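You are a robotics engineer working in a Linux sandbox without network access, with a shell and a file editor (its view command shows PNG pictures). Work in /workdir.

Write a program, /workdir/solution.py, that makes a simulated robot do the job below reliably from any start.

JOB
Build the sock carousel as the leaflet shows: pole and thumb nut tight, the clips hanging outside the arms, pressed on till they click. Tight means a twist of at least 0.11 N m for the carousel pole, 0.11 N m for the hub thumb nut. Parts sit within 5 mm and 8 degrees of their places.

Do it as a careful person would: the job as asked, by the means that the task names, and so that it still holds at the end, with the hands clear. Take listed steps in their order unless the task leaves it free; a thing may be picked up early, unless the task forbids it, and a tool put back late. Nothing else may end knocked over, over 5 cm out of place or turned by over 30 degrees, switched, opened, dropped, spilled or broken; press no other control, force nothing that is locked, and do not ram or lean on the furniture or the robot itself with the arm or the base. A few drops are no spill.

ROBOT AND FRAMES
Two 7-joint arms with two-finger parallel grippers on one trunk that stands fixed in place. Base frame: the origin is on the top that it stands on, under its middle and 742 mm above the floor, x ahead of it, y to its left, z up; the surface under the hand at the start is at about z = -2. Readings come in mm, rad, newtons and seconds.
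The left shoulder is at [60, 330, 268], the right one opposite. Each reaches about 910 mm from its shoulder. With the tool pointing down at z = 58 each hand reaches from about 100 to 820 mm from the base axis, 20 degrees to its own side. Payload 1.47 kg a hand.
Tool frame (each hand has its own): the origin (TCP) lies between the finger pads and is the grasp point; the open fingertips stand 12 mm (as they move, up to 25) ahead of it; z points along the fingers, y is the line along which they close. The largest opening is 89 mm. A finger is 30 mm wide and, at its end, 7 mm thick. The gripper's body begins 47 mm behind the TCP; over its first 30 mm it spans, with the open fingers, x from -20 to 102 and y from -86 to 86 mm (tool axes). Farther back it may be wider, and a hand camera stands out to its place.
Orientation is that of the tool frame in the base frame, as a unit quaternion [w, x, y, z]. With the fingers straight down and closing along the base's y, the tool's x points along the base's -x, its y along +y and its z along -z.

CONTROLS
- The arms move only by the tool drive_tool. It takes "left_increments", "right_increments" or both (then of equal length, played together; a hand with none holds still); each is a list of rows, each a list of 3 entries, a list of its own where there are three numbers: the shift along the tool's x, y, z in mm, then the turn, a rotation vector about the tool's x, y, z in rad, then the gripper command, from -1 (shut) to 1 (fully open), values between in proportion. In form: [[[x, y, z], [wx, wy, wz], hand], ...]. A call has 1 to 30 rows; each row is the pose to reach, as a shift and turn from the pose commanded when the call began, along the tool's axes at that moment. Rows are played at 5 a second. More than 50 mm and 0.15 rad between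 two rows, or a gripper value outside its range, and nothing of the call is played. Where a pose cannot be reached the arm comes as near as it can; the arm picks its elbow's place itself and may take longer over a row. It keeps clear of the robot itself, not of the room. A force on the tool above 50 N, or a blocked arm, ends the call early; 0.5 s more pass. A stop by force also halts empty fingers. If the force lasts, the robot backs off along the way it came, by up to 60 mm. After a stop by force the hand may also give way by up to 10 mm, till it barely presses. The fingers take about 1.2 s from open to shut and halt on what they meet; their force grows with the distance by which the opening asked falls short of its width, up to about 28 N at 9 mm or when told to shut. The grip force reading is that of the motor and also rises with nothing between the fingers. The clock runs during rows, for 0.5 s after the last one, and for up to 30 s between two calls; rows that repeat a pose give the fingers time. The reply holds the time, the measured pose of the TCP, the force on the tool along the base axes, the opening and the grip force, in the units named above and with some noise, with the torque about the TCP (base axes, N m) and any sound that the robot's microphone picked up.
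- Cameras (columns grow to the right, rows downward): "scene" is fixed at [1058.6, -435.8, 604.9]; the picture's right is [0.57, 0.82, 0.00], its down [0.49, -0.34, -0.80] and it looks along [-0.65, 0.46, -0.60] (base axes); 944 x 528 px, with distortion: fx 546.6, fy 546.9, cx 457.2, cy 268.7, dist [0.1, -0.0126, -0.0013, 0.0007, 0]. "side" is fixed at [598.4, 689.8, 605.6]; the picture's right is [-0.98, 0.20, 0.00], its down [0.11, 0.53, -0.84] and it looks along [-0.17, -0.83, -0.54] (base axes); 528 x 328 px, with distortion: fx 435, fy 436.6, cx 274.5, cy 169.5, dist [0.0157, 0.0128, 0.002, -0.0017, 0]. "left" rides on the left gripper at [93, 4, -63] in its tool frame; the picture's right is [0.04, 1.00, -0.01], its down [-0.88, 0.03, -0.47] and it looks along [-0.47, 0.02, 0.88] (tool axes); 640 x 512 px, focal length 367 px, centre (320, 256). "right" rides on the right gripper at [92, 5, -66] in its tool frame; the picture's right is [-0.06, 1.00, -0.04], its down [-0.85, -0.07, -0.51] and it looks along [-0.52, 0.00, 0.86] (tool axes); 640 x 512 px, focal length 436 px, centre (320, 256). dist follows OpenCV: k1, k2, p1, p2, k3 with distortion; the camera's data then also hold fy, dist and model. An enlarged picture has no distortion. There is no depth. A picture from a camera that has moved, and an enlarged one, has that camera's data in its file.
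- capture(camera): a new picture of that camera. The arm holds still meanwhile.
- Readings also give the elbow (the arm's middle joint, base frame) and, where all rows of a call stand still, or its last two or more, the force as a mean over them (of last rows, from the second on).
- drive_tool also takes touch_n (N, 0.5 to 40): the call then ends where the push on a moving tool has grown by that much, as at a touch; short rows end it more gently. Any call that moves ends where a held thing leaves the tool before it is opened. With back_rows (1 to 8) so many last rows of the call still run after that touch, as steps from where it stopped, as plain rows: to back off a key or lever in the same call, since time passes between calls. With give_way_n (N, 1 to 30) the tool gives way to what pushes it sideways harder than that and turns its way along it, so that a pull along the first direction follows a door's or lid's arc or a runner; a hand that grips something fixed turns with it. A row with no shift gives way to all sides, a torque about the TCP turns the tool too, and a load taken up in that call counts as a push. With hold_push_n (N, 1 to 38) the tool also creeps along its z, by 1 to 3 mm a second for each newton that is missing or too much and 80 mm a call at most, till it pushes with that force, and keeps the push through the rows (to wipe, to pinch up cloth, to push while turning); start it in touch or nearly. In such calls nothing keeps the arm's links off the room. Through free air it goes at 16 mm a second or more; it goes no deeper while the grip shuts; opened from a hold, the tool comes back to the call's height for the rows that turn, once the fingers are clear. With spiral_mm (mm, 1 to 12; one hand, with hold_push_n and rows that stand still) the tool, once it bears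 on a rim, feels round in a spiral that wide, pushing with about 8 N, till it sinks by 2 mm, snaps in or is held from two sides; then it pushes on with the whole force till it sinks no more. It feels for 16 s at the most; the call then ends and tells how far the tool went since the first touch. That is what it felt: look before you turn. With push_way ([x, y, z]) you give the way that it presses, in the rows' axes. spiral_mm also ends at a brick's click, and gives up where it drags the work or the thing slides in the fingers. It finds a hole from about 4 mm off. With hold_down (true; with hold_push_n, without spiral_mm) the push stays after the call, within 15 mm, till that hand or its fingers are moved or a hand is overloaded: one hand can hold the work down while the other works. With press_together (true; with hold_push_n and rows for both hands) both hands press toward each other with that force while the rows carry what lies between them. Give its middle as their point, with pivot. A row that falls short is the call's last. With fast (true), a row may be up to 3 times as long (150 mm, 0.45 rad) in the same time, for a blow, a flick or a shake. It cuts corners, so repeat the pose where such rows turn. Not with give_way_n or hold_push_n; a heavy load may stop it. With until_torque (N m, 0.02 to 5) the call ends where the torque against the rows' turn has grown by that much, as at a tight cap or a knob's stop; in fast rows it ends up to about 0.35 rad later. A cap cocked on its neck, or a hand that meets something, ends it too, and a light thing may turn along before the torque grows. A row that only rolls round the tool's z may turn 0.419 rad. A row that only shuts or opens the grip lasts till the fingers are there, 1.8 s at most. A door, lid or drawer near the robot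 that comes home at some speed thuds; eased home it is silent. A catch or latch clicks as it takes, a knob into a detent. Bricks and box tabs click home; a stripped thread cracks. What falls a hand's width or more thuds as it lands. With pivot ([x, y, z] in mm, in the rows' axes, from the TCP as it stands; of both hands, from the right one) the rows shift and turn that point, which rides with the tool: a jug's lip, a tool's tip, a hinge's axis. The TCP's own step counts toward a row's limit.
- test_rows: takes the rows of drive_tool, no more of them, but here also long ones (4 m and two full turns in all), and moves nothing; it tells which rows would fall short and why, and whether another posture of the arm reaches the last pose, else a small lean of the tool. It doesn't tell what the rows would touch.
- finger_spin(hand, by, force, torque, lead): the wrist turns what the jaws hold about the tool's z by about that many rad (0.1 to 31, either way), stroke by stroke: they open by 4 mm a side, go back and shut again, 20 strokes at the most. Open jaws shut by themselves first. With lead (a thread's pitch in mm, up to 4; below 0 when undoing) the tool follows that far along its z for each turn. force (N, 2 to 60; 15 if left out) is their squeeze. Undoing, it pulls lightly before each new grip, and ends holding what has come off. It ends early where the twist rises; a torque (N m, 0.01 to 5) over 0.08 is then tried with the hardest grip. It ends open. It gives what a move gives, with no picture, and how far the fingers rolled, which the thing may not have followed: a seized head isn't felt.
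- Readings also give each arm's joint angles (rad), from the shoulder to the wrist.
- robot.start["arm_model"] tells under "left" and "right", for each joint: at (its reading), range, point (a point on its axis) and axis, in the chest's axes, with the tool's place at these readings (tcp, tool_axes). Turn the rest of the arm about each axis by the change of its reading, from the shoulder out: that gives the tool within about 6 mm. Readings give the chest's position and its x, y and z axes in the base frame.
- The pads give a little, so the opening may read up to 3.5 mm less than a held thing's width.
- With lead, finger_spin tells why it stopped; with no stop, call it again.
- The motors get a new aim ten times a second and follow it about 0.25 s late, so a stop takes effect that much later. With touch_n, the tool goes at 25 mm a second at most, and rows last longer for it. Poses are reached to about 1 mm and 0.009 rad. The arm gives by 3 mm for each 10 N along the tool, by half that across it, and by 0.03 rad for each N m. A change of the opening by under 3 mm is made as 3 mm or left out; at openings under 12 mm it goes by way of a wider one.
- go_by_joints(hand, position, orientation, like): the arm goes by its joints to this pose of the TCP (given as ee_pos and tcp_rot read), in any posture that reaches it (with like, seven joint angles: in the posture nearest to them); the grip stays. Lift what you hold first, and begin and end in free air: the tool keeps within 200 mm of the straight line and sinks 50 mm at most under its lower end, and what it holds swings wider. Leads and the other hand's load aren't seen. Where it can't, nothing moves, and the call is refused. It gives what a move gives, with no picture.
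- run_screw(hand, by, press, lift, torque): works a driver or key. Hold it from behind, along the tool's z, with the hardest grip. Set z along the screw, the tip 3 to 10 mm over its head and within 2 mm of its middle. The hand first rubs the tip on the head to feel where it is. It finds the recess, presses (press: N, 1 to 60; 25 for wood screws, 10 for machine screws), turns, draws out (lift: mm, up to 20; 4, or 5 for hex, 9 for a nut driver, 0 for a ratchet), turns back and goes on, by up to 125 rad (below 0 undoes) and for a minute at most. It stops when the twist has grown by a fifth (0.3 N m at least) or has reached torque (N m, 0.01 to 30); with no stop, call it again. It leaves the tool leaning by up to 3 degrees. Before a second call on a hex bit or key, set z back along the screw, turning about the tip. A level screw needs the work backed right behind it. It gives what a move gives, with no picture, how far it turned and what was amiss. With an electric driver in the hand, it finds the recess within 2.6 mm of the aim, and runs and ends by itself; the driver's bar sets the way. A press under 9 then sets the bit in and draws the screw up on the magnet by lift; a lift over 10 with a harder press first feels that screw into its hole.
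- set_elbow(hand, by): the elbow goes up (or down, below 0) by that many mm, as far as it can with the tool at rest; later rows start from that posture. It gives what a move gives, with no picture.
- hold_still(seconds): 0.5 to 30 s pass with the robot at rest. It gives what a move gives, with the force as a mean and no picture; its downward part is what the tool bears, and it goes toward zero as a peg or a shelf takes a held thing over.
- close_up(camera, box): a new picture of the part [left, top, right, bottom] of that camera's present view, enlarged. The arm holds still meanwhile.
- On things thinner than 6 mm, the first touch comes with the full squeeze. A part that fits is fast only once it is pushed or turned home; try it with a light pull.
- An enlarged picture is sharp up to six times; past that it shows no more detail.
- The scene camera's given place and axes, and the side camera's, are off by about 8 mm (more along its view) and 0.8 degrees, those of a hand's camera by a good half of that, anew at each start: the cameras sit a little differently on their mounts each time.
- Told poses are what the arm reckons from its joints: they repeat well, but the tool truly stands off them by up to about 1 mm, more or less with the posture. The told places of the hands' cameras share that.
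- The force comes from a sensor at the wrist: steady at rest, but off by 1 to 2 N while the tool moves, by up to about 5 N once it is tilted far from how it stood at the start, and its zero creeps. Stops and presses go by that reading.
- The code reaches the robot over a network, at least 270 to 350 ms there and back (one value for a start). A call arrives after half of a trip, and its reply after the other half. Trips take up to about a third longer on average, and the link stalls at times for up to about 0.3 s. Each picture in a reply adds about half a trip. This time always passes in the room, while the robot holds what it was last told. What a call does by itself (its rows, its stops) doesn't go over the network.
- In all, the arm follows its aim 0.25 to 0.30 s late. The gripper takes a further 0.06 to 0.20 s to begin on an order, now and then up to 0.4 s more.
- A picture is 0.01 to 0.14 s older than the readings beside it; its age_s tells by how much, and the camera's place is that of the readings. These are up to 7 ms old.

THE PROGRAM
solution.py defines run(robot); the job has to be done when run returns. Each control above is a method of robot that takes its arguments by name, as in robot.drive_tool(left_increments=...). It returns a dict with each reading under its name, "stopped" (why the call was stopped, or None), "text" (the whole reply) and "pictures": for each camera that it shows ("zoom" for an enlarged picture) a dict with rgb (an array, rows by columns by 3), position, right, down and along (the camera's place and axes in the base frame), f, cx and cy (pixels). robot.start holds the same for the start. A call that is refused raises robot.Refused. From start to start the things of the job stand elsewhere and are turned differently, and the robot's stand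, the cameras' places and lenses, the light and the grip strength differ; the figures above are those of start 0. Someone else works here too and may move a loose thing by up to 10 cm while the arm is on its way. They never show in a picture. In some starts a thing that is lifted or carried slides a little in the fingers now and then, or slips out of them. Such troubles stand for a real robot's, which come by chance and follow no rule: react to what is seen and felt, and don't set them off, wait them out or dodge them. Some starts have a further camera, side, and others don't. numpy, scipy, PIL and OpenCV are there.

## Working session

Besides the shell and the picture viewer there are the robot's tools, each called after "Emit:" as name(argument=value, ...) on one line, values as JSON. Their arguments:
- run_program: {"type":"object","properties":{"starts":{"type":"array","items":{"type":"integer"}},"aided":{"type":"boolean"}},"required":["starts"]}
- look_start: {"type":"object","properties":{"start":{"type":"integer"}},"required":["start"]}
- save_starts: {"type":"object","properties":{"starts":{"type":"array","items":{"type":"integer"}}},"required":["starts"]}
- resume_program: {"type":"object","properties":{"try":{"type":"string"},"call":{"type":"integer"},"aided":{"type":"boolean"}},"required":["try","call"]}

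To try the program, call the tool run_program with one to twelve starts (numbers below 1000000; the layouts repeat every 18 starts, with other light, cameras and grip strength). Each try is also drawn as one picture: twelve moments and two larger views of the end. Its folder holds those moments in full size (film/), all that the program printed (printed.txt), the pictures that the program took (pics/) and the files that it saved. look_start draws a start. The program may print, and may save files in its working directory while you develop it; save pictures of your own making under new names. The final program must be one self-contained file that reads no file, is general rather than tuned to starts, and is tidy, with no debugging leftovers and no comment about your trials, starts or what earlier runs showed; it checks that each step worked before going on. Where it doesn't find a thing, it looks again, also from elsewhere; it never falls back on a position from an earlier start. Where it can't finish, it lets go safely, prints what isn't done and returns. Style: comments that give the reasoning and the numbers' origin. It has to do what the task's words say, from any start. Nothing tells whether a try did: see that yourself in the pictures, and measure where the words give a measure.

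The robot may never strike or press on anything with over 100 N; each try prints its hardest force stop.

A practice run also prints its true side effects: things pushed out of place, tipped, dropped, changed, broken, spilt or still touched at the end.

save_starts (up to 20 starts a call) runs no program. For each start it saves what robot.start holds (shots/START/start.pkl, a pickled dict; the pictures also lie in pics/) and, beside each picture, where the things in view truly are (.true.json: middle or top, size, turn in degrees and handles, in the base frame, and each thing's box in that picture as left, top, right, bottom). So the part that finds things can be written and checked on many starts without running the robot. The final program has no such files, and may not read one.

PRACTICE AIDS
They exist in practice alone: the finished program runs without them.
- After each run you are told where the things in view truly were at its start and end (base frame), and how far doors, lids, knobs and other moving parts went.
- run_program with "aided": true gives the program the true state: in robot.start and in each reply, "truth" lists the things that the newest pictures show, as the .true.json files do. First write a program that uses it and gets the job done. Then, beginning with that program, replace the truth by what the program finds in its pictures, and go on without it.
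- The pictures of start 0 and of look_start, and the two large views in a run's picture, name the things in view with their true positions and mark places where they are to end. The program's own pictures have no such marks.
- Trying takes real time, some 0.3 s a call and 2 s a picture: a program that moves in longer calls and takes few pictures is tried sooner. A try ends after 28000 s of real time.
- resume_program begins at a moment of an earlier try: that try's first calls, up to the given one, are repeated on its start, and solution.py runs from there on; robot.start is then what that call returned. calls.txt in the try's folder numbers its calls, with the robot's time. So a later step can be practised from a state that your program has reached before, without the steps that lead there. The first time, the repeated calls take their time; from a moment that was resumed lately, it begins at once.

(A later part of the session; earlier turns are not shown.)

```bash
cd /workdir && cat src/g_scene.py src/i_grasp.py src/l_handle.py src/n_build.py
```

```text
# --------------------------------------------------------------------------
# What stands where.
# --------------------------------------------------------------------------

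def board_solids():
    """The work board and what is built on it, with x toward the clips and z = 0 on its top:
    the board, the arms' two rails (one with room for pegs), the clips' rail, and the pole's two rests."""
    rest = [box(8, 40, (0, 8)), box(8, (9.5, 15.5), (0, 18.5)), box(8, (-15.5, -9.5), (0, 18.5))]
    rails = [box(x, (-95, 135), (0, 18)) for x in ((-312, -305), (-297, -290), (-223.5, -213.5))]
    return [box(720, (-110, 150), (-10, 0)), *rails, box((107, 344), (-49, -33), (0, 46)),
            *placed(rest, shift(149, 110)), *placed(rest, shift(257, 110))]


def leaflet_solid():
    """The leaflet's plate, from the middle of its lower edge, leaning toward +y."""
    return box(423, (0, 303), (-1.5, 0)).placed(turn(EX, 60 * DEG))


class Scene:
    """All that is known of the table. Until it has been seen, all under the leaflet's height is shunned."""

    def __init__(self):
        self.scale, self.kinds, self.parts = 0.97, make_kinds(0.97), []
        self.table, self.board, self.leaflet = 10.0, None, None
        self.last_seen, self.sought = None, None
        self.furniture, self.watchers = [box((170, 2000), 4000, (0, 280))], []
        # The fence shuts off the room behind the robot, which no picture shows, and its post, which leans back.
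        self.fence = [box((-2000, -90), 4000, (-200, 300)), box((-2000, -300), 4000, 4000), box((-2000, 0), 160, 4000)]

    def solids(self, without=()):
        """The table, the robot's post, the furniture, and the parts that no hand holds."""
        return [box(4000, 4000, (self.table - 200, self.table)), rod(120, (-50, 1200)), *self.furniture,
                *(s for part in self.parts if part.state != "held" and part not in without for s in part.solids())]

    def built(self):
        return [part for part in self.parts if part.state not in ("loose", "held")]

    def having(self, name, *states):
        return [part for part in self.parts if part.kind.name == name and (not states or part.state in states)]

    def lacks(self, name):
        return self.kinds[name].count - len(self.having(name))

    def strike_off(self, part):
        self.parts.remove(part)
        self.last_seen, self.sought = part.middle, None


# --------------------------------------------------------------------------
# Choosing grasps.
# --------------------------------------------------------------------------

PLAY = 9.0      # the jaws stand this much wider than a part when they come and go
WIDE = 50.0     # or this much, where they can't come square to it
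BACK = 40.0     # they come and go straight along the fingers for this far
LIFT = 60.0     # a part is first raised by this much, which clears the rails and the spindle
HOVER = 25.0    # and it arrives this far over what it goes on

Station = namedtuple("Station", "cost hand grasp opening tool q target")


def raised(hand, tools, lift):
    """The tool poses raised by lift; at the end of the arm's reach, also drawn in so as to need no more of it."""
    wrists, tools = hand.chain.to_wrist(tools), np.array(tools)
    excess = np.maximum(norm(wrists + lift * EZ) - np.maximum(norm(wrists), 700), 0)
    tools[..., :3, 3] += lift * EZ - excess[..., None] * unit(wrists)
    return tools


def stations(hand, grasps, poses, solids, lift, play=PLAY):
    """The ways for the hand to hold a part at one of the poses with one of the grasps, the best first.
    The open fingers must come and go freely, and the hand must be able to rise by lift."""
    if not len(grasps) or not len(poses):
        return []
    tools = (np.array(poses)[None] @ np.array([g.T for g in grasps])[:, None]).reshape(-1, 4, 4)
    widths = np.repeat([g.width for g in grasps], len(poses))
    # The wrist reaches 725 mm from the shoulder at the most.
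    index = np.flatnonzero(norm(hand.chain.to_wrist(tools)) < 725)
    for barred in hand.barred:
        index = index[np.abs((tools[index] - barred) / (0.3, 0.3, 0.3, 15)).max((1, 2)) > 1]
    free = np.full(len(tools), 6.0)
    # The first test takes only every ninth ball, to weed out most of the grasps cheaply.
    for wider, back, up, stride in ((play, 0, 0, 9), (play, 0, 0, 1), (0, 0, 0, 1), (play, BACK / 3, 0, 1),
                                    (play, BACK, 0, 1), (0, 0, lift / 5, 1), (0, 0, lift / 2, 1), (0, 0, lift, 1)):
        for width in np.unique(widths[index]):
            some = index[widths[index] == width]
            balls = carried(hand.balls(width + wider, True)[::stride], shift(z=up) @ tools[some] @ shift(z=-back))
            free[some] = np.minimum(free[some], room(balls, solids, 6))
        index = index[free[index] > 1.0]
    ways = [(k, q) for k, some in zip(index, hand.chain.postures(tools[index]) if len(index) else ()) for q in some]
    if not ways:
        return []
    index, Q = (np.array(column) for column in zip(*ways))
    gripper, parked = hand.balls(widths.max() + play), hand.other.whole_body(hand.other.rest_posture())
    good = hand.clearance(Q, solids, gripper, parked, at_work=True) > 12
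    for away in (tools[index] @ shift(z=-BACK), raised(hand, tools[index], lift)):
        beside, reached = hand.chain.solve(away, Q)
        good &= reached & (np.abs(beside - Q).max(1) < 0.7)
        good &= hand.clearance(beside, solids, gripper, parked, at_work=True) > 12
    found = []
    for k, q in zip(index[good], Q[good]):
        grasp = grasps[k // len(poses)]
        found.append(Station(grasp.cost + 1.2 / free[k] + hand.chain.strain(q), hand, grasp, grasp.width + play,
                             tools[k], q, k % len(poses)))
    return sorted(found, key=lambda station: station.cost)


def best_of_each(found):
    """Of the stations, only the best one for each grasp."""
    return sorted({id(s.grasp): s for s in found[::-1]}.values(), key=lambda station: station.cost)


def batches(kind):
    size = 12 if kind.round else 60
    return [kind.grasps[first:first + size] for first in range(0, len(kind.grasps), size)]


def beside_grasp(giver, kind, held, grasps):
    """Those of the grasps with which the other hand can come to a part while the giver holds it and then leaves."""
    grasps = [Grasp(T @ g.T, g.width, g.cost) for g in grasps for T in kind.twins(np.eye(4))[::2]]
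    for comes, leaves in ((0, 0), (BACK / 2, 0), (BACK, 0), (0, BACK / 2), (0, BACK)):
        solids = [s for wider in (0, PLAY) for s in giver.solids(held.T @ shift(z=-leaves), held.width + wider)]
        kept = []
        for width in {g.width for g in grasps}:
            some = [g for g in grasps if g.width == width]
            balls = np.vstack([giver.other.balls(width + wider, True) for wider in (0, PLAY)])
            # Each of the two arms may stand a millimetre off its told place.
            free = room(carried(balls, [g.T @ shift(z=-comes) for g in some]), solids, 8)
            kept += [Grasp(g.T, g.width, g.cost + 1 / gap) for g, gap in zip(some, free) if gap > 2.5]
        grasps = kept
    return sorted(grasps, key=lambda g: g.cost)


def meeting(giver, held, grasp):
    """The two stations at which the other hand can take over with the grasp, over the middle of the table; or None."""
    taker, solids = giver.other, giver.scene.solids()
    # Each gripper is to point from its own side toward the other.
    axes = frame(np.zeros(3), held.T[:3, 2] - grasp.T[:3, 2] + 0.002 * (grasp.T - held.T)[:3, 3], held.T[:3, 0])
    poses = [frame((x, 0, z), taker.chain.shoulder - giver.chain.shoulder, EX) @ turn(EZ, angle * DEG) @ inv(axes)
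             for x in (300, 400, 500) for z in (160, 260, 420) for angle in range(0, 360, 30)
             if min(s.distance(np.array([x, 0, z])) for s in solids) > 110]
    gives, takes = stations(giver, [held], poses, solids, 0), stations(taker, [grasp], poses, solids, 0)
    pairs = [(give, take) for give in gives for take in takes if give.target == take.target]
    for give, take in sorted(pairs, key=lambda pair: pair[0].cost + pair[1].cost + pair[0].tool[2, 3] / 400):
        if all(a.hand.clearance(a.q, solids, a.hand.balls(a.opening), b.hand.chain.balls(b.q) + b.hand.berth)[0] > 16
               for a, b in ((give, take), (take, give))):
            return give, take
    return None


def passing(giver, kind, held, finals, builder):
    """The meeting that comes next on the way to the builder's holding the part by one of the finals; or None.
    If the builder has it now, the other hand must take it so that it can give it back."""
    if giver is not builder:
        grasps = beside_grasp(giver, kind, held, finals)[:4]
    else:
        grasps = beside_grasp(giver, kind, held, kind.grasps[::1 + len(kind.grasps) // 300])
        grasps = [(g.cost + back[0].cost, k, g) for k, g in enumerate(grasps[::1 + len(grasps) // 40])
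                  for back in [beside_grasp(giver.other, kind, g, finals)] if back]
        grasps = [g for _, _, g in sorted(grasps)[:6]]
    for grasp in grasps:
        pair = meeting(giver, held, grasp)
        if pair and (giver is not builder or passing(giver.other, kind, grasp, finals, builder)):
            return pair
    return None


# --------------------------------------------------------------------------
# Taking, passing and setting down parts.
# --------------------------------------------------------------------------

def approach(station, T):
    """Travels to the pose T close to a station, in that station's posture."""
    (q,), _ = station.hand.chain.solve(T, [station.q])
    if not station.hand.go(q):
        raise Trouble("there is no free way for the arm")


def grasp_now(hand):
    return Grasp(inv(hand.hold), hand.gap + 1, 0)


def by_corners(station):
    return station.opening > station.grasp.width + 2 * PLAY


def seize(station, part):
    """Shuts the fingers on the part, after a last look that it is still there."""
    hand, shape, tool = station.hand, part.kind.shape, station.tool
    note('seize', part.kind.name, hand.name, 'cost', station.cost, 'grasp', station.grasp.T[:3, 3], station.grasp.T[:3, 2], station.grasp.T[:3, 0], 'w', station.grasp.width, 'tool z', tool[:3, 2])
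    # If anything goes wrong here, the next try is made another way.
    hand.barred.append(tool)
    hand.jaws(station.opening)
    approach(station, tool @ shift(z=-BACK))
    if hand.calibrated:
        view, others = hand.snap(part.middle, shape.size / 2 + 8), hand.scene.solids([part])
        T = fit([view], shape, part.T, 1.5, 0.5, (1, 1, 1, 0.01, 0.01, 0.01), others)
        met, total = edge_counts([view], shape, T, 0.5, others)
        note('  still there', met / total, int(total), (T - part.T)[:3, 3])
        if total > 30 and met / total < 0.7 * part.kind.proof:
            raise Trouble(f"the {part.kind.name} has been moved")
    # The force reading is off by up to 2 N while the tool moves, so 5 N is a real touch.
    if not hand.slide(tool @ shift(z=-15), 10, touch_n=5)["stopped"]:
        hand.slide(tool, 3, touch_n=5)
    short = (inv(hand.T) @ tool)[:3, 3]
    if norm(short) < 2.5:
        hand.jaws(0)
    note('  shut', short, 'gap', hand.gap, hand.force)
    # The pads give by up to 3.5 mm. Over its corners a part is up to half as wide again.
    widest = station.grasp.width * (1.5 if by_corners(station) else 1) + 1.5
    if not station.grasp.width - 4.5 < hand.gap < widest:
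        withdraw(hand, station.opening)
        raise Trouble(f"the fingers did not get the {part.kind.name}")
    hand.load, hand.hold, part.state = part, shift(short[0], 0, short[2]) @ inv(station.grasp.T), "held"
    hand.barred.pop()


def withdraw(hand, opening):
    hand.jaws(opening)
    hand.slide(hand.aim @ shift(z=-BACK), 12)


def let_go(hand, state):
    hand.release(state)
    withdraw(hand, hand.gap + PLAY + 1)


def seat_stations(hand, part, grasps):
    """The stations for setting the part on a free seat, the best first. It helps
    if a fixed camera sees the seat from another side than the hand's own camera."""
    scene, goals = hand.scene, [shift(z=1) @ T for T in free_seats(hand.scene, part.kind)[1]]

    def rated(station):
        seat = goals[station.target][:3, 3]
        own = unit((station.tool @ hand.mount)[:3, 3] - seat)
        alike = min([own @ unit(watcher.whole.eye - seat) for watcher in scene.watchers] or [0])
        return station._replace(cost=station.cost + 0.3 * max(alike, 0) + 2 * max(alike - 0.8, 0))

    found = stations(hand, grasps, goals, scene.solids([part]), JOINTS[part.kind.name].entry + HOVER)
    return sorted(map(rated, found), key=lambda station: station.cost)


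def final_grasps(hand, part):
    """A choice of the grasps with which the hand can set the part on a free seat."""
    found = []
    for batch in batches(part.kind):
        if len(found) < len(batch):
            found += best_of_each(seat_stations(hand, part, batch))
    return [Grasp(s.grasp.T, s.grasp.width, s.cost) for s in found]


def straight_on(hand, part, play=PLAY):
    """The best station at which the hand can take the part so as to set it on a free seat; or None."""
    solids, found = hand.scene.solids([part]), []
    for batch in batches(part.kind):
        # Even the easiest two stations add about 0.5 to twice the grasp's own cost.
        if found and (2 * batch[0].cost + 0.5 > min(found)[0] or len(found) > 60):
            break
        picks = {id(s.grasp): s for s in stations(hand, batch, part.kind.twins(part.T), solids, LIFT, play)[::-1]}
        for put in best_of_each(seat_stations(hand, part, [s.grasp for s in picks.values()])):
            found.append((picks[id(put.grasp)].cost + put.cost, len(found), picks[id(put.grasp)]))
    return min(found)[2] if found else None


def first_grasp(hand, part):
    """Where to take a loose part. If the builder can't take it straight to its seat, because of how or where
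    it lies, it goes by way of the other hand; failing that, it is taken anyhow and laid somewhere better."""
    station = straight_on(hand, part) or straight_on(hand, part, PLAY / 2)
    if station:
        return station
    kind, solids, finals = part.kind, hand.scene.solids([part]), final_grasps(hand, part)
    # In a tight spot the jaws may come a little askew or aside; they square the part up as they shut.
    place = about(part.T, kind.shape.middle)
    askew = [place(np.array([0, y, z, roll, 0, 0]))
             for y, z in ((0, 0), (3, 0), (-3, 0), (0, 3), (0, -3)) for roll in (0, -0.2, 0.2, -0.4, 0.4)]
    # At the end of its reach the hand can't turn to suit a part. Wide open, it can still fetch it in by its corners.
    yawed = [shift(*part.middle) @ turn(EZ, angle) @ shift(*-part.middle) @ part.T
             for angle in (-0.6, -0.3, 0.3, 0.6) if not kind.round]
    for poses, play in ((kind.twins(part.T), PLAY), (kind.twins(part.T), PLAY / 2), (askew, PLAY), (yawed, WIDE)):
        anyhow = []
        for picker in (hand.other, hand):
            picks = best_of_each([s for batch in batches(kind) for s in stations(picker, batch, poses, solids, LIFT, play)])
            for station in picks[::1 + len(picks) // 8]:
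                if passing(picker, kind, station.grasp, finals, hand):
                    return station
            anyhow += picks[:1]
        if anyhow:
            return min(anyhow, key=lambda station: station.cost)
    # Next time, be less choosy.
    for each in (hand, hand.other):
        each.barred, each.berth = [], BERTH
    raise Trouble(f"there is no way to take the {kind.name}")


def next_part(hand, name):
    """The loose part to take next: none that lies under another or has just made trouble, and
    the awkward ones while most seats are free, as long as they can go straight on."""
    def unready(part):
        others = [s for other in hand.scene.parts if other is not part and other.state == "loose" for s in other.solids()]
        return part.tries // 2 + any(overlap(part.kind.shape, shift(z=z) @ part.T, others) > 2 for z in (6, 12, 20, 30))

    loose = hand.scene.having(name, "loose")
    ready = sorted((part for part in loose if unready(part) == min(map(unready, loose))),
                   key=lambda part: (round(part.T[2, 2]), -norm(part.middle - hand.chain.shoulder)))
    return next((part for part in ready if len(ready) > 1 and straight_on(hand, part)), ready[0])


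def pick_up(hand, part):
    """Lifts a loose part, with either hand."""
    part.tries += 1
    inspect(hand, part)
    station = first_grasp(hand, part)
    hand = station.hand
    hand.other.rest()
    seize(station, part)
    part.taken_from = part.T
    if (hand.slide(raised(hand, hand.aim, LIFT), 10)["stopped"]
            and hand.slide(hand.aim @ shift(z=-BACK), 10, touch_n=8)["stopped"]):
        hand.barred.append(station.tool)
        hand.slide(station.tool, 5, touch_n=5)
        let_go(hand, "loose")
        raise Trouble(f"the {part.kind.name} is caught on something")
    if by_corners(station):
        set_down(hand, elsewhere=True)


def hand_over(giver, builder):
    """Passes the part to the other hand, or where that can't be done, lays it within the reach of both."""
    part = giver.load
    pair = passing(giver, part.kind, grasp_now(giver), final_grasps(builder, part), builder)
    if not pair:
        set_down(giver, elsewhere=True)
        return
    give, take = pair
    giver.other.rest()
    approach(give, give.tool)
    if giver is builder:
        check_hold(giver, [look_at_load(giver)])
    part.T = giver.T @ giver.hold
    if giver is not builder:
        inspect(builder, part)
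        giver.hold = inv(giver.T) @ part.T
    # If the part sits in the fingers otherwise than was thought, the meeting is planned anew in the next step.
    note('  meeting', *apart(part.T @ take.grasp.T, take.tool))
    if close_to(part.T @ take.grasp.T, take.tool, 3.5, 0.12):
        seize(take._replace(tool=part.T @ take.grasp.T), part)
        let_go(giver, "held")
        giver.rest()


def clear_spots(hand):
    """Poses for laying the held part on the board or between it and the leaflet: as it lay before, or with
    the fingers pointing down. The best have room all round, also from the carousel, and both hands reach them."""
    scene, part, poses, costs = hand.scene, hand.load, [], []
    for x, y in itertools.product(range(-320, 321, 40), (-5, 30, 65, 95, 215)):
        spot = apply(scene.board, (x, y, 0 if y < 150 else scene.table - scene.board[2, 3]))
        cost = (max(max(norm((spot - each.chain.shoulder)[:2]) for each in (hand, hand.other)) - 620, 0) / 4
                + max(200 - norm(spot - scene.having("base")[0].middle), 0) / 4
                - min([s.distance(spot + 10 * EZ) for s in scene.solids() if s.high[2] > spot[2] + 2] + [70]))
        for (extra, R), angle in itertools.product(((0, part.taken_from), (30, turn(EX, np.pi) @ hand.hold)), range(0, 360, 90)):
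            T = shift(*spot) @ turn(EZ, angle * DEG) @ pose(R[:3, :3]) @ shift(*-part.kind.shape.middle)
            poses.append(shift(z=spot[2] - apply(T, part.kind.shape.core)[:, 2].min()) @ T)
            costs.append(cost + extra)
    return [poses[k] for k in np.argsort(costs)]


def set_down(hand, elsewhere=False):
    """Puts the part back where it came from, or else on a clear spot. A clip would topple off its rail."""
    part, clear = hand.load, clear_spots(hand)
    back = [] if elsewhere or part.kind.name == "clip" else [part.taken_from]
    for some in (back, clear[:12], clear[12:60], clear[60:300]):
        for station in stations(hand, [grasp_now(hand)], [shift(z=4) @ T for T in some], hand.scene.solids(), BACK)[:1]:
            note('set down', part.kind.name, hand.name, station.tool[:3, 3])
            hand.other.rest()
            approach(station, raised(hand, station.tool, BACK))
            hand.slide(shift(z=-8) @ station.tool, 3, touch_n=4)
            let_go(hand, "loose")
            return
    raise Trouble(f"there is no place for the {part.kind.name}")


# --------------------------------------------------------------------------
# The job.
# --------------------------------------------------------------------------

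def stands_safe(scene, clip):
    """Whether a clip lies flat, sits on one of the rail's pegs (38 mm apart),
    or stands on its leg with its head at the rail's edge (at y = -49)."""
    x, y, z = (inv(scene.board) @ clip.T)[:3, 3] / scene.scale
    return z < 36 or -61 < y < -49.5 or (abs(y + 41) < 3 and abs(wrap(x - 130, 38)) < 5)


def steady(hand, clip):
    """A clip that hangs on the rail beside the pegs creeps off it and topples, right at the
    table's edge. This stands it on its leg, with its head leaning on the rail's side."""
    scene = hand.scene
    clip.tries += 1
    inspect(hand, clip)
    if stands_safe(scene, clip):
        return
    x = np.clip((inv(scene.board) @ clip.T)[0, 3] / scene.scale, 120, 330)
    # Its weight lies over the foot's inner edge, so with a lean of 3 degrees it can only fall against the rail.
    goal = scene.board @ shift(*np.multiply((x, -58, 43), scene.scale)) @ turn(EZ, -90 * DEG) @ turn(EY, -3 * DEG)
    solids = scene.solids([clip])
    for batch in batches(clip.kind) if close_to(clip.T, goal, 26, 0.6) else ():
        grasps = [station.grasp for station in best_of_each(stations(hand, batch, [goal], solids, 0))]
        for station in stations(hand, grasps, [clip.T], solids, 0)[:1]:
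            seize(station, clip)
            for T in (shift(z=3) @ clip.T, shift(z=6) @ goal, goal):
                hand.slide(T @ inv(hand.hold), 3, touch_n=5)
            let_go(hand, "loose")
            inspect(hand, clip)
            note('  steadied', stands_safe(scene, clip), (inv(scene.board) @ clip.T)[:3, 3] / scene.scale)
            return
    raise Trouble("a clip can't be steadied")


def prepare(hand):
    """Steadies the clips, and brings in what lies at the very end of the arm's reach.
    There the forearm comes in low, and later on the carousel would stand in its way."""
    scene = hand.scene
    for step in range(24):
        busy = [each for each in (hand, hand.other) if each.load is not None]
        missing = [name for name in ("cover", "nut", "clip") if scene.lacks(name) and scene.sought is None]
        shaky = [clip for clip in scene.having("clip") if clip.tries < 2 and not stands_safe(scene, clip)]
        far = [part for name in ("arm", "cover", "nut") for part in scene.having(name)
               if part.tries < 2 and norm((part.middle - hand.chain.shoulder)[:2]) > 780]
        try:
            if busy:
                set_down(busy[0], elsewhere=True)
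            elif step > 18 or not (shaky or missing or far):
                return
            elif shaky:
                steady(hand, shaky[0])
            elif missing:
                search(hand, missing[0], False)
            else:
                pick_up(hand, far[0])
        except (Trouble, hand.robot.Refused) as trouble:
            print(f"Setback: {trouble}.")
    raise Trouble("a part can't be laid down")


def advance(hand, name, setbacks):
    """Takes the next step toward one more fitted part of this kind, from however things stand."""
    scene = hand.scene
    if scene.having(name, "fast"):
        measure_carousel(hand)
    elif scene.having(name, "set"):
        (screw_tight if name in ("pole", "nut") else press_home)(hand, scene.having(name, "set")[0])
    elif hand.load is not None:
        put_on(hand)
    elif hand.other.load is not None:
        hand_over(hand.other, hand)
    elif scene.having(name, "loose") and (scene.sought == name or not scene.lacks(name)):
        pick_up(hand, next_part(hand, name))
    else:
        search(hand, name, setbacks > 2)


def recover(hand):
    """After a setback: looks at the carousel again. A held part that keeps making trouble is laid down, to be taken anew."""
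    for each in (hand, hand.other):
        if each.load is not None:
            each.load.tries += 1
            if each.load.tries % 3 == 0:
                set_down(each)
    hand.other.rest()
    measure_carousel(hand)


def add_part(hand, name):
    """Fits one more part of this kind. A part takes about six steps; eight setbacks with one are the limit."""
    wanted, setbacks, upset = len(hand.scene.having(name, "fitted")) + 1, 0, False
    for _ in range(50):
        try:
            if upset:
                recover(hand)
            else:
                advance(hand, name, setbacks)
            upset = False
        except (Trouble, hand.robot.Refused) as trouble:
            print(f"Setback: {trouble}.")
            setbacks, upset = setbacks + 1, True
            if setbacks > 8:
                raise
        if len(hand.scene.having(name, "fitted")) >= wanted:
            return
    raise Trouble(f"the {name} gets no nearer to its place")


def build(hand):
    scene = hand.scene
    for attempt in range(3):
        try:
            hand = survey(hand)
            measure_carousel(hand)
            break
        except Trouble as trouble:
            print(f"Setback: {trouble}.")
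            if attempt == 2:
                raise
    prepare(hand)
    for name in JOINTS:
        while len(scene.having(name, "fitted")) < scene.kinds[name].count:
            add_part(hand, name)
            note('== done', name, CLOCK())
    # Pressing on the arms' ends may have worked a thread loose, and a twist on the nut tries both.
    scene.having("nut")[0].state = "set"
    add_part(hand, "nut")


def run(robot):
    scene = Scene()
    right, left = Hand(robot, "right", scene), Hand(robot, "left", scene)
    right.other, left.other = left, right
    try:
        build(right)
        print("The carousel is built.")
    except (Trouble, robot.Refused) as trouble:
        counts = {name: scene.kinds[name].count - len(scene.having(name, "fitted")) for name in JOINTS}
        print(f"Not finished: {trouble}. Not fitted:", ", ".join(f"{n} x {name}" for name, n in counts.items() if n))
    for hand in (right, left):
        try:
            if hand.load is not None:
                set_down(hand)
            hand.rest()
        except (Trouble, robot.Refused) as trouble:
            print(f"The {hand.name} hand stays where it is: {trouble}.")
```

```bash
cd /workdir && cat src/k_look.py
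```

```text
# --------------------------------------------------------------------------
# How the parts go together, and close looks at them.
# --------------------------------------------------------------------------

# In the leaflet's order. parent: the kind that a part goes on. seats: its places there.
# entry: how high over its seat it first meets the parent. inside: the height under which it is
# surely in and not on the rim. feel: the push (N) that finding the way in may take; only the arms'
# pegs are a tight fit. capture: how far apart tries may lie without missing the way in.
Joint = namedtuple("Joint", "parent seats entry inside feel capture")
JOINTS = {"pole": Joint("base", [shift(z=25.8)], 14.1, 7.5, 3.0, 1.7),
          "hub": Joint("pole", [shift(z=169.5)], 53.5, 3.0, 3.0, 1.1),
          "arm": Joint("hub", [turn(EZ, k * np.pi / 3) @ shift(18, 0, 20) for k in range(6)], 16.0, 12.5, 9.0, 0.9),
          "cover": Joint("pole", [shift(z=199.5)], 23.5, 3.0, 3.0, 0.9),
          "nut": Joint("pole", [shift(z=210.7)], 12.3, 10.7, 3.0, 1.1),
          "clip": Joint("arm", [shift(88, 0, 10)], 7.0, 4.0, 4.0, 0.9)}


def levelled(T):
    return frame(T[:3, 3], EZ, T[:3, 0])


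def free_seats(scene, kind):
    """The places that are still open to a part of this kind: (parent, seat), and their upright poses."""
    joint, seats = JOINTS[kind.name], []
    for parent, seat in itertools.product(scene.having(joint.parent, "fitted"), joint.seats):
        seat = pose(seat[:3, :3], seat[:3, 3] * scene.scale)
        if not any(part.parent is parent and norm((part.seat - seat)[:3, 3]) < 1 for part in scene.built()):
            seats += [(parent, twin) for twin in kind.twins(seat)]
    return seats, [levelled(parent.T @ seat) for parent, seat in seats]


def misfit(kind, seat, T):
    """How high a part at T stands over the seat, how far its middle is aside, and by what angle it is askew."""
    off = inv(seat) @ T
    return (off[2, 3], norm((apply(off, kind.shape.middle) - kind.shape.middle)[:2]),
            np.arccos(min(off[2, 2], 1)) if kind.round else apart(seat, T)[1])


def on_seat(kind, seat, T):
    height, aside, angle = misfit(kind, seat, T)
    return -6 < height < JOINTS[kind.name].entry + 3 and aside < 10 and angle < 15 * DEG


def adopt(scene, kind, T):
    """If T is on a free seat, adds a part there. Tells whether it was."""
    for (parent, seat), goal in zip(*free_seats(scene, kind)):
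        if on_seat(kind, goal, T):
            # The hub and the cover need no more than their weight to go home.
            part = Part(kind, T, "fast" if kind.name in ("hub", "cover") else "set")
            part.parent, part.seat = parent, seat
            scene.parts.append(part)
            note('adopted', kind.name, misfit(kind, goal, T))
            return True
    return False


def close_views(hand, point, radius, without, nearest=230):
    """Three enlarged pictures of a point, from as near as the arm gets."""
    views = []
    for distance in (nearest, 340, 480):
        if len(views) < 3:
            views += hand.look_round(point, distance, 3 - len(views), 55, radius, without)
    if len(views) < 2:
        raise Trouble("the camera can't get a view")
    return views


def inspect(hand, part):
    """Measures a part that lies loose or is in the other hand. A loose one that isn't there is struck off."""
    scene, kind = hand.scene, part.kind
    others, radius = scene.solids([part]), kind.shape.size / 2 + 14
    views = close_views(hand, part.middle, radius, [part])
    guesses = [part.T] + [shift(*3 * way) @ part.T for way in (*np.eye(3), *-np.eye(3))]
    if part.state == "loose":
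        guesses += [T for _, T in recognise(kind, views, scene.table, part.middle, radius, 3, 0.4, others)
                    if vacant(scene, kind, T, [part])]
    _, T = right_way_up(kind, views, best_fit(views, kind.shape, guesses, 3, 0.4, others)[1], 0.4, others)
    # Each of the arm's postures has a small error of its own, so the cameras may give a little.
    T = fit(views, kind.shape, T, 1.2, 0.3, (3, 3, 3, 0.1, 0.1, 0.1), others, dict.fromkeys(views, 0.3))
    sure = support(views, kind.shape, T, 0.4, others)
    note('inspect', kind.name, len(views), sure, 'moved', *apart(T, part.T), apply(T, kind.shape.middle), 'up', T[2, 2], LOOK(views, kind, T))
    if sure > kind.proof:
        part.T = T
        return
    if part.state == "loose":
        scene.strike_off(part)
    raise Trouble(f"the {kind.name} is not where it was")


def search(hand, name, thorough):
    """Looks for a missing part: round where it was last seen, along the board, on the carousel, and all round."""
    scene, views, known = hand.scene, [], len(hand.scene.having(name))
    hand.other.rest()
    if scene.last_seen is not None:
        point = np.append(scene.last_seen[:2], scene.table + 20)
        views += hand.look_round(point, 380, 5, 65)
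        if not thorough:
            find_parts(scene, views, point, 200, scene.table, 0.1)
    if scene.lacks(name):
        views += tour(hand)
        if not thorough:
            find_parts(scene, views, scene.board[:3, 3], 500, scene.table, 0.1)
    for hub in scene.having("hub", "fitted") if scene.lacks(name) else ():
        find_parts(scene, hand.look_round(hub.middle, 300, 4, 55), hub.middle, 150, hub.middle[2] + 10, 0.1)
    if scene.lacks(name):
        views += tour(hand, [(-430, 30), (-380, 300), (-130, 430), (130, 430), (400, 300), (500, 30), (250, -120), (-50, -120)],
                      430, 78)
        find_parts(scene, views, scene.board[:3, 3], 700, scene.table)
    scene.sought = name
    if len(scene.having(name)) == known and not scene.having(name, "loose"):
        raise Trouble(f"a missing {name} is nowhere to be seen")


def turns_with_hub(part):
    return part.kind.name in ("hub", "arm", "clip")


def carousel_terms(scene, views, place, hiding=()):
    """The fitted parts in each of the views, for align; place(part, x) is a part's pose."""
    return [(view, part.kind.shape, lambda x, part=part: place(part, x), [*scene.solids([part]), *hiding])
            for part in scene.parts if part.state == "fitted" for view in views]


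def agreement(scene, views, hiding=()):
    """The share of the fitted parts' edges that the views bear out."""
    counts = [edge_counts(views, part.kind.shape, part.T, 0.6, [*scene.solids([part]), *hiding])
              for part in scene.parts if part.state == "fitted"]
    return sum(met for met, _ in counts) / max(sum(total for _, total in counts if total > 8), 8)


def refit_carousel(scene, views, sigma, first, slack=None, hiding=()):
    """Fits the carousel as a whole: it may have shifted, and the hub with all that it carries may have turned and rocked."""
    pivot = shift(*(scene.having("hub", "fitted") + scene.built())[0].middle)

    def place(part, x):
        return pivot @ pose(rot(x[3:] * turns_with_hub(part)), x[:3]) @ inv(pivot) @ part.T

    x = align(carousel_terms(scene, views, place, hiding), sigma, narrowing(first, 0.35), slack)
    for part in scene.built():
        part.T = place(part, x)
    note('  refit', x[:3], x[3:] / DEG, [agreement(scene, [view], hiding) for view in views])


def find_turn(scene, views, hiding=()):
    """Finds how far the hub has spun, to 2 degrees, from its sockets and from where arms stand out."""
    for hub in scene.having("hub", "fitted"):
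        riders, angles = [part for part in scene.built() if turns_with_hub(part)], np.arange(0, 360, 2) * DEG
        spins = [shift(*hub.middle) @ turn(EZ, angle) @ shift(*-hub.middle) for angle in angles]
        others, arms = [*scene.solids(riders), *hiding], scene.having("arm", "fast", "fitted")

        def evidence(part, count, within, cover):
            # Chance alone bears out up to 0.4 of the edges.
            return [np.dot(edge_counts(views, part.kind.shape, S @ part.T, within, others + cover), (1, -0.4)) for S in spins[:count]]

        score = np.tile(evidence(hub, 30, 0.8, []), 6) * (len(arms) < 4) - 6 * np.sqrt(np.abs(wrap(angles)))
        first = evidence(arms[0], 180, 1.3, hub.solids()) if arms else None
        for arm in arms:
            score += np.roll(first, round((azimuth(arms[0].seat[:, 3]) - azimuth(arm.seat[:, 3])) / angles[1]))
        note('  turn', wrap(angles[score.argmax()]) / DEG, score.max() - np.sort(score[np.abs(wrap(angles - angles[score.argmax()])) > 0.1])[-1])
        for part in riders:
            part.T = spins[score.argmax()] @ part.T


def find_carousel(hand, views):
    """Fits the carousel to the hand's views. Tells whether they agree with it."""
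    scene = hand.scene
    # A pole that has just come is all that shows up there.
    if scene.having("pole", "set", "fast"):
        return True
    before = [(part, part.T) for part in scene.built()]
    for first in (3, 7):
        if first > 3 or not scene.having("nut", "fitted"):
            find_turn(scene, views)
        refit_carousel(scene, views, (5, 5, 1, 0.03, 0.03, 0.2), first)
        if agreement(scene, views) > (0.4 if first > 3 else 0.5):
            return True
    for part, T in before:
        part.T = T
    return False


def swing_arms(scene, views):
    """An arm has some play in its socket, which makes millimetres at its pin."""
    for arm in scene.having("arm", "fitted"):
        clips = [part for part in scene.built() if part.parent is arm]
        guesses = [arm.parent.T @ arm.seat @ turn(EZ, angle * DEG) for angle in range(-8, 9, 2)]
        sure, T = best_fit(views, arm.kind.shape, guesses, 1.8, 0.5, scene.solids([arm]), (0.3, 1, 1, FIXED, 0.02, 0.02), True)
        note('  swing', sure, azimuth((inv(guesses[4]) @ T)[:, 0]) / DEG, apply(inv(arm.T) @ T, 85 * EX) - 85 * EX)
        if sure > 0.35:
            arm.T = T
        for clip in clips:
            if clip.state == "fitted":
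                clip.T = arm.T @ clip.seat


def measure_carousel(hand):
    """Measures where the carousel stands now, and checks the part that came last."""
    scene, (base,), built = hand.scene, hand.scene.having("base"), hand.scene.built()
    # Only the clips need the arms' far ends in the picture.
    wide = bool(scene.having("nut", "fast", "fitted") + scene.having("clip", "fitted"))
    for attempt in range(2):
        top = np.append(base.T[:2, 3], max(s.high[2] for part in built for s in part.solids()) - 30)
        views = close_views(hand, top, 135 if wide else 70, built, 270 if wide else 230)
        if find_carousel(hand, views):
            break
        if attempt:
            raise Trouble("the carousel is not as it was")
        # It has been shifted by more than a fit bridges, so look for its base from higher up.
        move = shift(*(find_base(scene, hand.look_round(base.T[:3, 3], 480, 4, 55, without=built)) - base.T)[:3, 3])
        for part in built:
            part.T = move @ part.T
    if wide:
        swing_arms(scene, views)
    for part in built:
        if part.state != "fitted":
            check_seat(scene, views, part)
    # A part that has gone missing may have stayed on a seat.
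    for kind in (scene.kinds[name] for name in JOINTS if scene.lacks(name)):
        for seat in free_seats(scene, kind)[1][::len(kind.twins(np.eye(4)))]:
            sure, T = fit_on_seat(kind, views, seat, scene.solids())
            if sure > kind.proof + 0.1 and scene.lacks(kind.name):
                adopt(scene, kind, T)
    # Keep the fixed cameras true to the top of the carousel as it grows.
    for watcher in scene.watchers if not wide and all(part.state == "fitted" for part in built) else ():
        view = watcher.snap(top, 80, hand)
        refit_carousel(scene, [view], [FIXED] * 6, 4, {view: 1.5})
        note('  watcher', view.eye - watcher.whole.eye, agreement(scene, [view]), LOOK([view], built[-1].kind, built[-1].T))
        if agreement(scene, [view]) > 0.45:
            watcher.whole.T = view.T


def fit_on_seat(kind, views, seat, others, likely=()):
    """The support and the pose of a part that is somewhere on its way down to the seat."""
    entry = JOINTS[kind.name].entry
    guesses = [*likely] + [shift(z=z) @ seat for z in np.linspace(0, entry, int(entry / 4) + 2)]
    if kind.name == "hub":
        guesses += [seat @ turn(EZ, angle * DEG) for angle in (15, 30, 45)]
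    if kind.name == "arm":
        guesses += [seat @ turn(EZ, angle * DEG) for angle in (-4, 4)]
    if kind.name == "pole":
        # Until it is screwed on, it leans by a few degrees.
        guesses += [shift(z=4) @ seat @ turn(heading(angle * DEG), lean * DEG) for angle in range(0, 360, 45) for lean in (1.5, 4)]
    return best_fit(views, kind.shape, guesses, 3, 0.5, others, (3, 3, 3, 0.05, 0.05, 0.1), True)


def check_seat(scene, views, part):
    """Sees whether a part is down in its place, still stands high on it, or isn't there."""
    kind, seat = part.kind, part.parent.T @ part.seat
    sure, T = fit_on_seat(kind, views, seat, scene.solids([part]), [part.T])
    height, aside, angle = misfit(kind, seat, T)
    note('  seat', kind.name, part.state, sure, 'H', height, 'aside', aside, 'angle', angle / DEG, LOOK(views, kind, T))
    if sure < 0.8 * kind.proof or not on_seat(kind, seat, T):
        scene.strike_off(part)
        raise Trouble(f"the {kind.name} is not on its seat")
    part.T = T
    if part.state == "fast":
        # Within the 5 mm and 8 degrees that the job allows. The shiny pole's height is the least sure.
        if height > (4.5 if kind.name == "pole" else 2.5) or aside > 5 or angle > 7 * DEG:
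            part.state = "loose" if kind.name in ("hub", "cover") else "set"
            raise Trouble(f"the {kind.name} is not right down")
        part.state, part.T = "fitted", frame(seat[:3, 3], EZ, T[:3, 0]) if kind.round else seat
        if kind.round:
            refit_carousel(scene, views, (5, 5, 1, 0.03, 0.03, 0.2), 2)


def look_at_load(hand):
    shape = hand.load.kind.shape
    return hand.snap(apply(hand.T @ hand.hold, shape.middle), shape.size / 2 + 18)


def check_hold(hand, views, slack=None):
    """Sees how the part sits in the fingers. The pads fix it across the jaws, but it may have slid or
    swung between them. The first of the views is the hand's own. With slack, the cameras are held
    to the carousel, so that the part is measured against that. Returns the pictures' support."""
    kind, others, before = hand.load.kind, hand.scene.solids(), hand.T @ hand.hold
    pads, end = apply(hand.T, (tip_reach(hand.gap) - 6) * EZ), before[:3, 3]
    sight = unit(end - views[0].eye)
    pads = frame(pads, np.cross(np.cross(hand.T[:3, 1], sight), hand.T[:3, 1]), np.cross(hand.T[:3, 1], sight))
    # A shift along the line of sight or a swing toward the camera shows only from another side.
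    second = any(norm(np.cross(sight, unit(end - view.eye))) > 0.35 and len(kind.shape.visible(view, before, others)[0]) > 14
                 for view in views[1:])
    small = (0.6, 0.6, 0.6, 0.01, 0.02, 0.01) if second else (0.6, 0.6, 0.04, 0.005, 0.001, 0.005)

    def fitted(guess, first, sigma, anchors=()):
        def place(x):
            return nudged(pads, x) @ inv(pads) @ guess

        terms = [(view, kind.shape, place, others) for view in views]
        T = place(align([*terms, *anchors], sigma, narrowing(first, 0.3), slack if anchors else None))
        met, total = edge_counts(views, kind.shape, T, 0.35, others)
        # Of poses that fit alike, the one that has moved least is the likeliest.
        return met / total - 0.004 * norm(apply(T - before, kind.shape.core)).mean(), total - met, T

    def best_about(guess, angles):
        return max((fitted(pads @ shift(x, 0, z) @ turn(EY, angle * DEG) @ inv(pads) @ guess, 3.5, (4, 0.6, 4, 0.01, 0.16, 0.01))
                    for x, z in ((0, 0), (5, 0), (-5, 0), (0, 5), (0, -5)) for angle in angles), key=lambda found: found[0])

    sure, missed, T = fitted(before, 1.8, small)
    slid = best_about(before, (0, -10, 10))
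    if sure < 0.25 and slid[0] < 0.5:
        slid = best_about(best_about(before, range(-70, 71, 10))[2], (0, -5, 5))
    has_slid = slid[0] > max(sure + (0.07 if second else 0.25), 0.4) and slid[1] < missed - (2 if second else 8)
    note('  hold', kind.name, len(views), int(second), sure, int(missed), (inv(hand.T) @ T - hand.hold)[:3, 3], apart(T, before)[1] / DEG, 'SLID' if has_slid else 'slid', slid[0], int(slid[1]), (inv(hand.T) @ slid[2] - hand.hold)[:3, 3], apart(slid[2], before)[1] / DEG)
    if has_slid:
        sure, _, T = slid
    if slack:
        hiding = placed(kind.solids, T)
        sure, _, T = fitted(T, 1.0, small, carousel_terms(hand.scene, views, lambda part, x: part.T, hiding))
    note('  held', sure, (inv(hand.T) @ T - hand.hold)[:3, 3], apart(T, before)[1] / DEG, LOOK(views, kind, T))
    # Against a background of its own colour the part can't be made out; then it is taken to sit as it did.
    if sure > 0.3:
        hand.hold = inv(hand.T) @ T
    return sure


def line_up(hand):
    """Measures the held part and the carousel in the same pictures, so that the cameras'
    and the arm's errors cancel. Tells whether the part showed more than by chance."""
    scene, hiding = hand.scene, hand.load_solids()
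    own, point = look_at_load(hand), (hand.T @ hand.hold)[:3, 3] - 10 * EZ
    slack = {own: 0.3, **{watcher.snap(point, 75, hand): 1.0 for watcher in scene.watchers}}
    if not scene.having("nut", "fitted"):
        find_turn(scene, list(slack), hiding)
    refit_carousel(scene, list(slack), (FIXED, FIXED, FIXED, 0.003, 0.003, 0.03), 2.5, slack, hiding)
    slack = {view: give for view, give in slack.items() if view is own or agreement(scene, [view], hiding) > 0.35}
    return check_hold(hand, list(slack), slack) > 0.14
```

```bash
cd /workdir && sed -n '/^def screw_tight/,/^def tighten/p' dev/src_bak4/m_join.py; for s in 108 111 112 114 116 119; do echo == $s; grep -h -E "spin|twist" runs/036_start$s/log.txt | cut -c1-220; done
```

```text
def screw_tight(hand, part):
    """Takes the pole or the nut from above, runs it down its thread and tightens it."""
    measure_carousel(hand)
    scale, seat = hand.scene.scale, levelled(part.parent.T @ part.seat)
    # The pole is taken by the top 11 mm of its thick part, which keeps the spindle off the palm.
    width, tips = np.multiply((18, 158.5) if part.kind.name == "pole" else (30, 6), scale)
    found = from_above(hand, part, shift(z=(part.T - seat)[2, 3] + tips) @ seat, width, 24, range(0, 360, 30))
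    # The wrist needs room to roll the way that tightens.
    forward = np.sign(hand.chain.axis[6] @ hand.chain.tool[:3, 2])
    station = min(found, key=lambda s: s.cost + abs(s.q[6] * forward + 1.6))
    hand.jaws(station.opening)
    approach(station, shift(z=LIFT + 30) @ station.tool)
    hand.slide(shift(z=15) @ station.tool, 10, touch_n=5)
    hand.slide(station.tool, 5, touch_n=5)
    posture, tight, wandered = hand.q, False, False
    # The nut takes seven turns of its 1.25 mm thread, and one call makes two and a half.
    for _ in range(7 if apart(hand.T, station.tool)[0] < 3 else 0):
        stopped = hand.call("finger_spin", hand=hand.name, by=16, force=20, torque=0.08, lead=1.25)["stopped"]
        note('  spin', stopped, (hand.T - station.tool)[:3, 3], 'dq', *(hand.q - posture)[:6], 'q7', posture[6], hand.q[6])
        hand.take_aim()
        hand.jaws(width + PLAY)
        # Stroke by stroke the elbow may wander toward the furniture; then the hand leaves and comes anew.
        wandered = np.abs(hand.q - posture)[:4].max() > 0.45
        if stopped and not wandered and not hand.slide(pose(station.tool[:3, :3], hand.T[:3, 3]))["stopped"]:
            tight = tighten(hand, width)
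        if tight or wandered or norm((hand.T - station.tool)[:2, 3]) > 4:
            break
    hand.slide(shift(z=LIFT + 30) @ hand.aim, 15)
    if tight:
        part.state = "fast"
    elif not wandered:
        raise Trouble(f"the {part.kind.name} does not come tight")


def tighten(hand, width):
== 108
  spin None [-0.5 -1.5 -3.1] dq -0.14 0.01 0.14 0.00 -0.00 0.00 q7 -1.49 1.93
  spin the twist at the wrist rose to the torque asked for [-0.9 -1.3 -4.3] dq 1.29 0.86 -1.74 -0.06 0.94 0.39 q7 -1.49 1.76
  spin the twist at the wrist rose to the torque asked for [-1.2 -0.9 -0.4] dq -0.01 -0.01 0.01 0.01 0.00 -0.01 q7 -1.49 -1.49
    twist 0.11 0.15 0.19 0.21 0.19 [-0.9 0.5 6.6]
  spin None [0.2 -0.1 -2.7] dq -0.14 -0.01 0.14 0.02 -0.00 -0.02 q7 -1.65 1.79
  spin None [0.6 -0.5 -3.7] dq -0.18 -0.00 0.18 0.02 -0.01 -0.02 q7 -1.66 1.79
  spin the twist at the wrist rose to the torque asked for [0.8 0.1 -5.9] dq 1.32 0.69 -1.74 -0.05 0.73 0.25 q7 -1.66 1.05
  spin the twist at the wrist rose to the torque asked for [0.4 -0.1 0.3] dq -0.01 0.00 0.01 -0.00 0.01 0.00 q7 -1.65 -1.53
    twist 0.10 0.14 0.14 0.17 0.18 0.22 0.23 0.27 [-1.0 -1.3 8.2]
  spin the twist at the wrist rose to the torque asked for [0.7 -0.4 -0.1] dq -0.00 -0.00 0.00 0.00 0.00 -0.00 q7 -1.66 -1.65
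    twist 0.27 0.31 0.34 0.38 0.39 [-0.6 -1.0 7.0]
== 111
  spin None [0.1 -0.0 -3.4] dq -0.07 0.01 0.06 0.00 0.01 -0.00 q7 -1.51 1.93
  spin the twist at the wrist rose to the torque asked for [0.6 0.1 -3.5] dq -0.06 -0.00 0.06 0.01 0.01 -0.02 q7 -1.50 -0.24
    twist 0.14 0.12 0.11 0.14 0.20 0.19 0.20 [0.2 -0.7 6.0]
  spin None [-0.1 0.3 -3.7] dq -0.17 -0.01 0.16 0.02 0.01 -0.03 q7 -1.59 1.83
  spin None [-0.1 0.8 -4.1] dq -1.92 -0.85 1.42 -0.05 0.85 0.35 q7 -1.59 3.00
  spin the twist at the wrist rose to the torque asked for [-0.6 0.3 -0.7] dq -0.00 0.00 0.00 -0.00 0.00 0.00 q7 -1.61 -0.65
    twist 0.07 0.07 0.07 0.06 0.08 0.09 0.09 0.09 0.12 0.13 0.15 0.17 0.21 0.20 0.26 [0.2 -0.4 5.9]
  spin the twist at the wrist rose to the torque asked for [0.4 0.1 -0.8] dq 0.00 0.01 0.00 -0.01 -0.00 0.01 q7 -1.60 -1.59
    twist 0.24 0.21 0.21 0.10 0.17 [0.1 -0.3 4.8]
== 112
  spin None [-0.5 -0.4 -4.4] dq -0.08 0.01 0.08 0.00 -0.01 -0.01 q7 -1.63 1.82
  spin the twist at the wrist rose to the torque asked for [-0.3 -1.4 -4.6] dq -1.61 -0.51 1.44 -0.03 0.59 0.14 q7 -1.63 -0.21
  spin the twist at the wrist rose to the torque asked for [-1.4 -0.0 -0.6] dq -0.00 -0.00 0.00 0.00 0.00 -0.00 q7 -1.64 -1.64
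    twist 0.16 0.15 0.14 0.11 0.15 0.19 0.16 0.16 0.13 0.16 0.12 0.17 0.14 0.13 0.18 0.12 0.16 0.13 [0.8 -0.3 3.7]
  spin None [0.4 0.1 -3.5] dq -0.22 0.01 0.22 -0.01 0.01 0.01 q7 -1.57 1.87
  spin None [-0.2 -0.2 -2.1] dq -1.80 -0.78 1.38 -0.05 0.83 0.32 q7 -1.57 3.04
  spin the twist at the wrist rose to the torque asked for [0.5 0.2 -0.9] dq -0.08 0.00 0.08 -0.00 0.00 0.00 q7 -1.57 0.56
    twist 0.13 0.15 0.17 0.19 0.17 0.16 0.17 0.16 0.22 0.24 0.26 [0.4 -0.2 5.6]
  spin the twist at the wrist rose to the torque asked for [0.2 0.6 0.7] dq 0.00 0.00 0.00 0.00 0.00 -0.00 q7 -1.58 -1.57
    twist 0.13 0.17 0.25 0.29 0.34 [0.1 0.3 7.7]
== 114
  spin None [-0.4 -0.2 -3.1] dq -0.04 -0.01 0.03 0.03 0.01 -0.03 q7 -1.46 1.98
  spin the twist at the wrist rose to the torque asked for [0.4 1.0 -5.2] dq -1.57 -0.44 1.42 -0.03 0.51 0.11 q7 -1.46 1.29
  spin the twist at the wrist rose to the torque asked for [-0.2 -0.1 0.0] dq -0.00 -0.00 -0.00 0.01 0.01 -0.01 q7 -1.45 -1.45
    twist 0.14 0.13 0.16 0.15 0.13 0.19 0.16 0.10 0.10 0.18 0.20 0.20 0.15 0.15 0.16 0.15 0.16 0.14 [-0.6 -0.5 4.6]
  spin None [0.1 0.0 -2.4] dq -0.14 -0.01 0.14 0.02 0.01 -0.02 q7 -1.80 1.64
  spin None [0.2 0.7 -4.5] dq -1.76 -0.75 1.33 -0.04 0.81 0.31 q7 -1.80 3.05
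  spin None [0.8 0.0 -3.7] dq -0.05 0.01 0.05 0.00 0.01 -0.00 q7 -1.80 1.62
  spin the twist at the wrist rose to the torque asked for [0.8 0.0 -2.5] dq -1.94 -1.32 1.01 -0.12 1.21 0.81 q7 -1.80 0.09
  spin the twist at the wrist rose to the torque asked for [0.1 0.2 0.2] dq 0.00 0.00 0.00 -0.00 0.00 0.00 q7 -1.79 -1.76
    twist 0.11 0.15 0.16 0.19 0.21 0.24 [-0.3 0.0 7.4]
  spin the twist at the wrist rose to the torque asked for [0.3 -0.2 -0.6] dq 0.00 0.00 -0.00 -0.00 0.00 -0.00 q7 -1.80 -1.80
    twist 0.26 0.27 0.24 0.23 0.20 [-0.6 0.6 6.0]
== 116
  spin None [-0.4 -0.4 -2.5] dq 0.03 -0.00 -0.02 0.01 -0.01 -0.01 q7 -1.38 2.07
  spin the twist at the wrist rose to the torque asked for [0.1 -0.8 -4.3] dq -1.06 -0.25 0.97 -0.02 0.37 0.07 q7 -1.38 1.09
  spin the twist at the wrist rose to the torque asked for [-0.0 0.3 -0.1] dq 0.01 -0.00 -0.01 0.00 0.00 -0.01 q7 -1.37 -1.35
    twist 0.14 0.16 0.12 0.16 0.11 0.13 0.16 0.19 0.18 0.16 0.08 0.14 0.19 0.18 0.13 0.13 0.17 0.18 [1.0 -0.3 4.4]
  spin None [0.9 -0.6 -3.6] dq -0.34 0.01 0.31 0.00 0.06 -0.00 q7 -1.60 1.79
  spin None [1.0 0.0 -7.1] dq -1.92 -0.83 1.38 -0.06 0.94 0.41 q7 -1.60 3.06
  spin the twist at the wrist rose to the torque asked for [0.7 0.8 -0.2] dq -0.28 0.00 0.27 0.01 0.05 -0.01 q7 -1.60 1.60
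    twist -0.03 -0.03 -0.03 -0.03 -0.02 -0.02 -0.02 -0.02 -0.02 -0.01 -0.01 -0.01 -0.01 -0.01 0.00 0.00 0.00 0.00 [1.1 0.4 8.0]
  spin the twist at the wrist rose to the torque asked for [-0.3 -0.4 -0.4] dq -0.14 0.00 0.13 0.00 0.03 -0.00 q7 -1.60 -0.05
    twist 0.15 0.17 0.20 0.19 0.26 [-0.4 -0.8 8.3]
  spin the twist at the wrist rose to the torque asked for [0.4 0.4 0.8] dq -0.00 -0.01 0.00 0.01 -0.00 -0.01 q7 -1.59 -1.59
    twist 0.20 0.24 0.20 0.29 0.24 [-0.3 0.0 7.2]
== 119
  spin None [0.1 0.5 -3.6] dq -0.14 -0.01 0.13 0.02 0.02 -0.03 q7 -1.36 2.05
  spin the twist at the wrist rose to the torque asked for [-0.2 0.3 -6.1] dq -1.48 -0.18 1.40 0.00 0.29 0.02 q7 -1.36 0.75
  spin the twist at the wrist rose to the torque asked for [-0.4 0.5 0.6] dq 0.00 0.00 0.00 0.00 -0.00 0.00 q7 -1.38 -1.33
    twist 0.15 0.17 0.17 0.20 0.19 0.17 0.10 0.16 0.17 0.12 0.15 0.10 0.20 0.21 0.19 [-0.6 -0.1 5.7]
  spin None [0.6 0.5 -3.7] dq -0.17 0.01 0.15 -0.00 0.04 0.00 q7 -1.70 1.71
  spin None [-0.4 0.5 -7.6] dq -1.83 -0.77 1.36 -0.05 0.83 0.33 q7 -1.70 3.06
  spin the twist at the wrist rose to the torque asked for [0.5 0.3 -0.7] dq -0.13 0.01 0.13 -0.00 0.02 0.00 q7 -1.70 0.92
    twist 0.06 0.08 0.09 0.10 0.13 0.17 0.19 0.22 0.23 [0.1 -0.2 6.8]
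  spin the twist at the wrist rose to the torque asked for [-0.1 0.2 0.0] dq -0.00 0.01 0.00 -0.01 0.00 0.01 q7 -1.68 -1.67
    twist 0.16 0.17 0.23 0.27 0.29 [0.7 -0.1 8.8]
```

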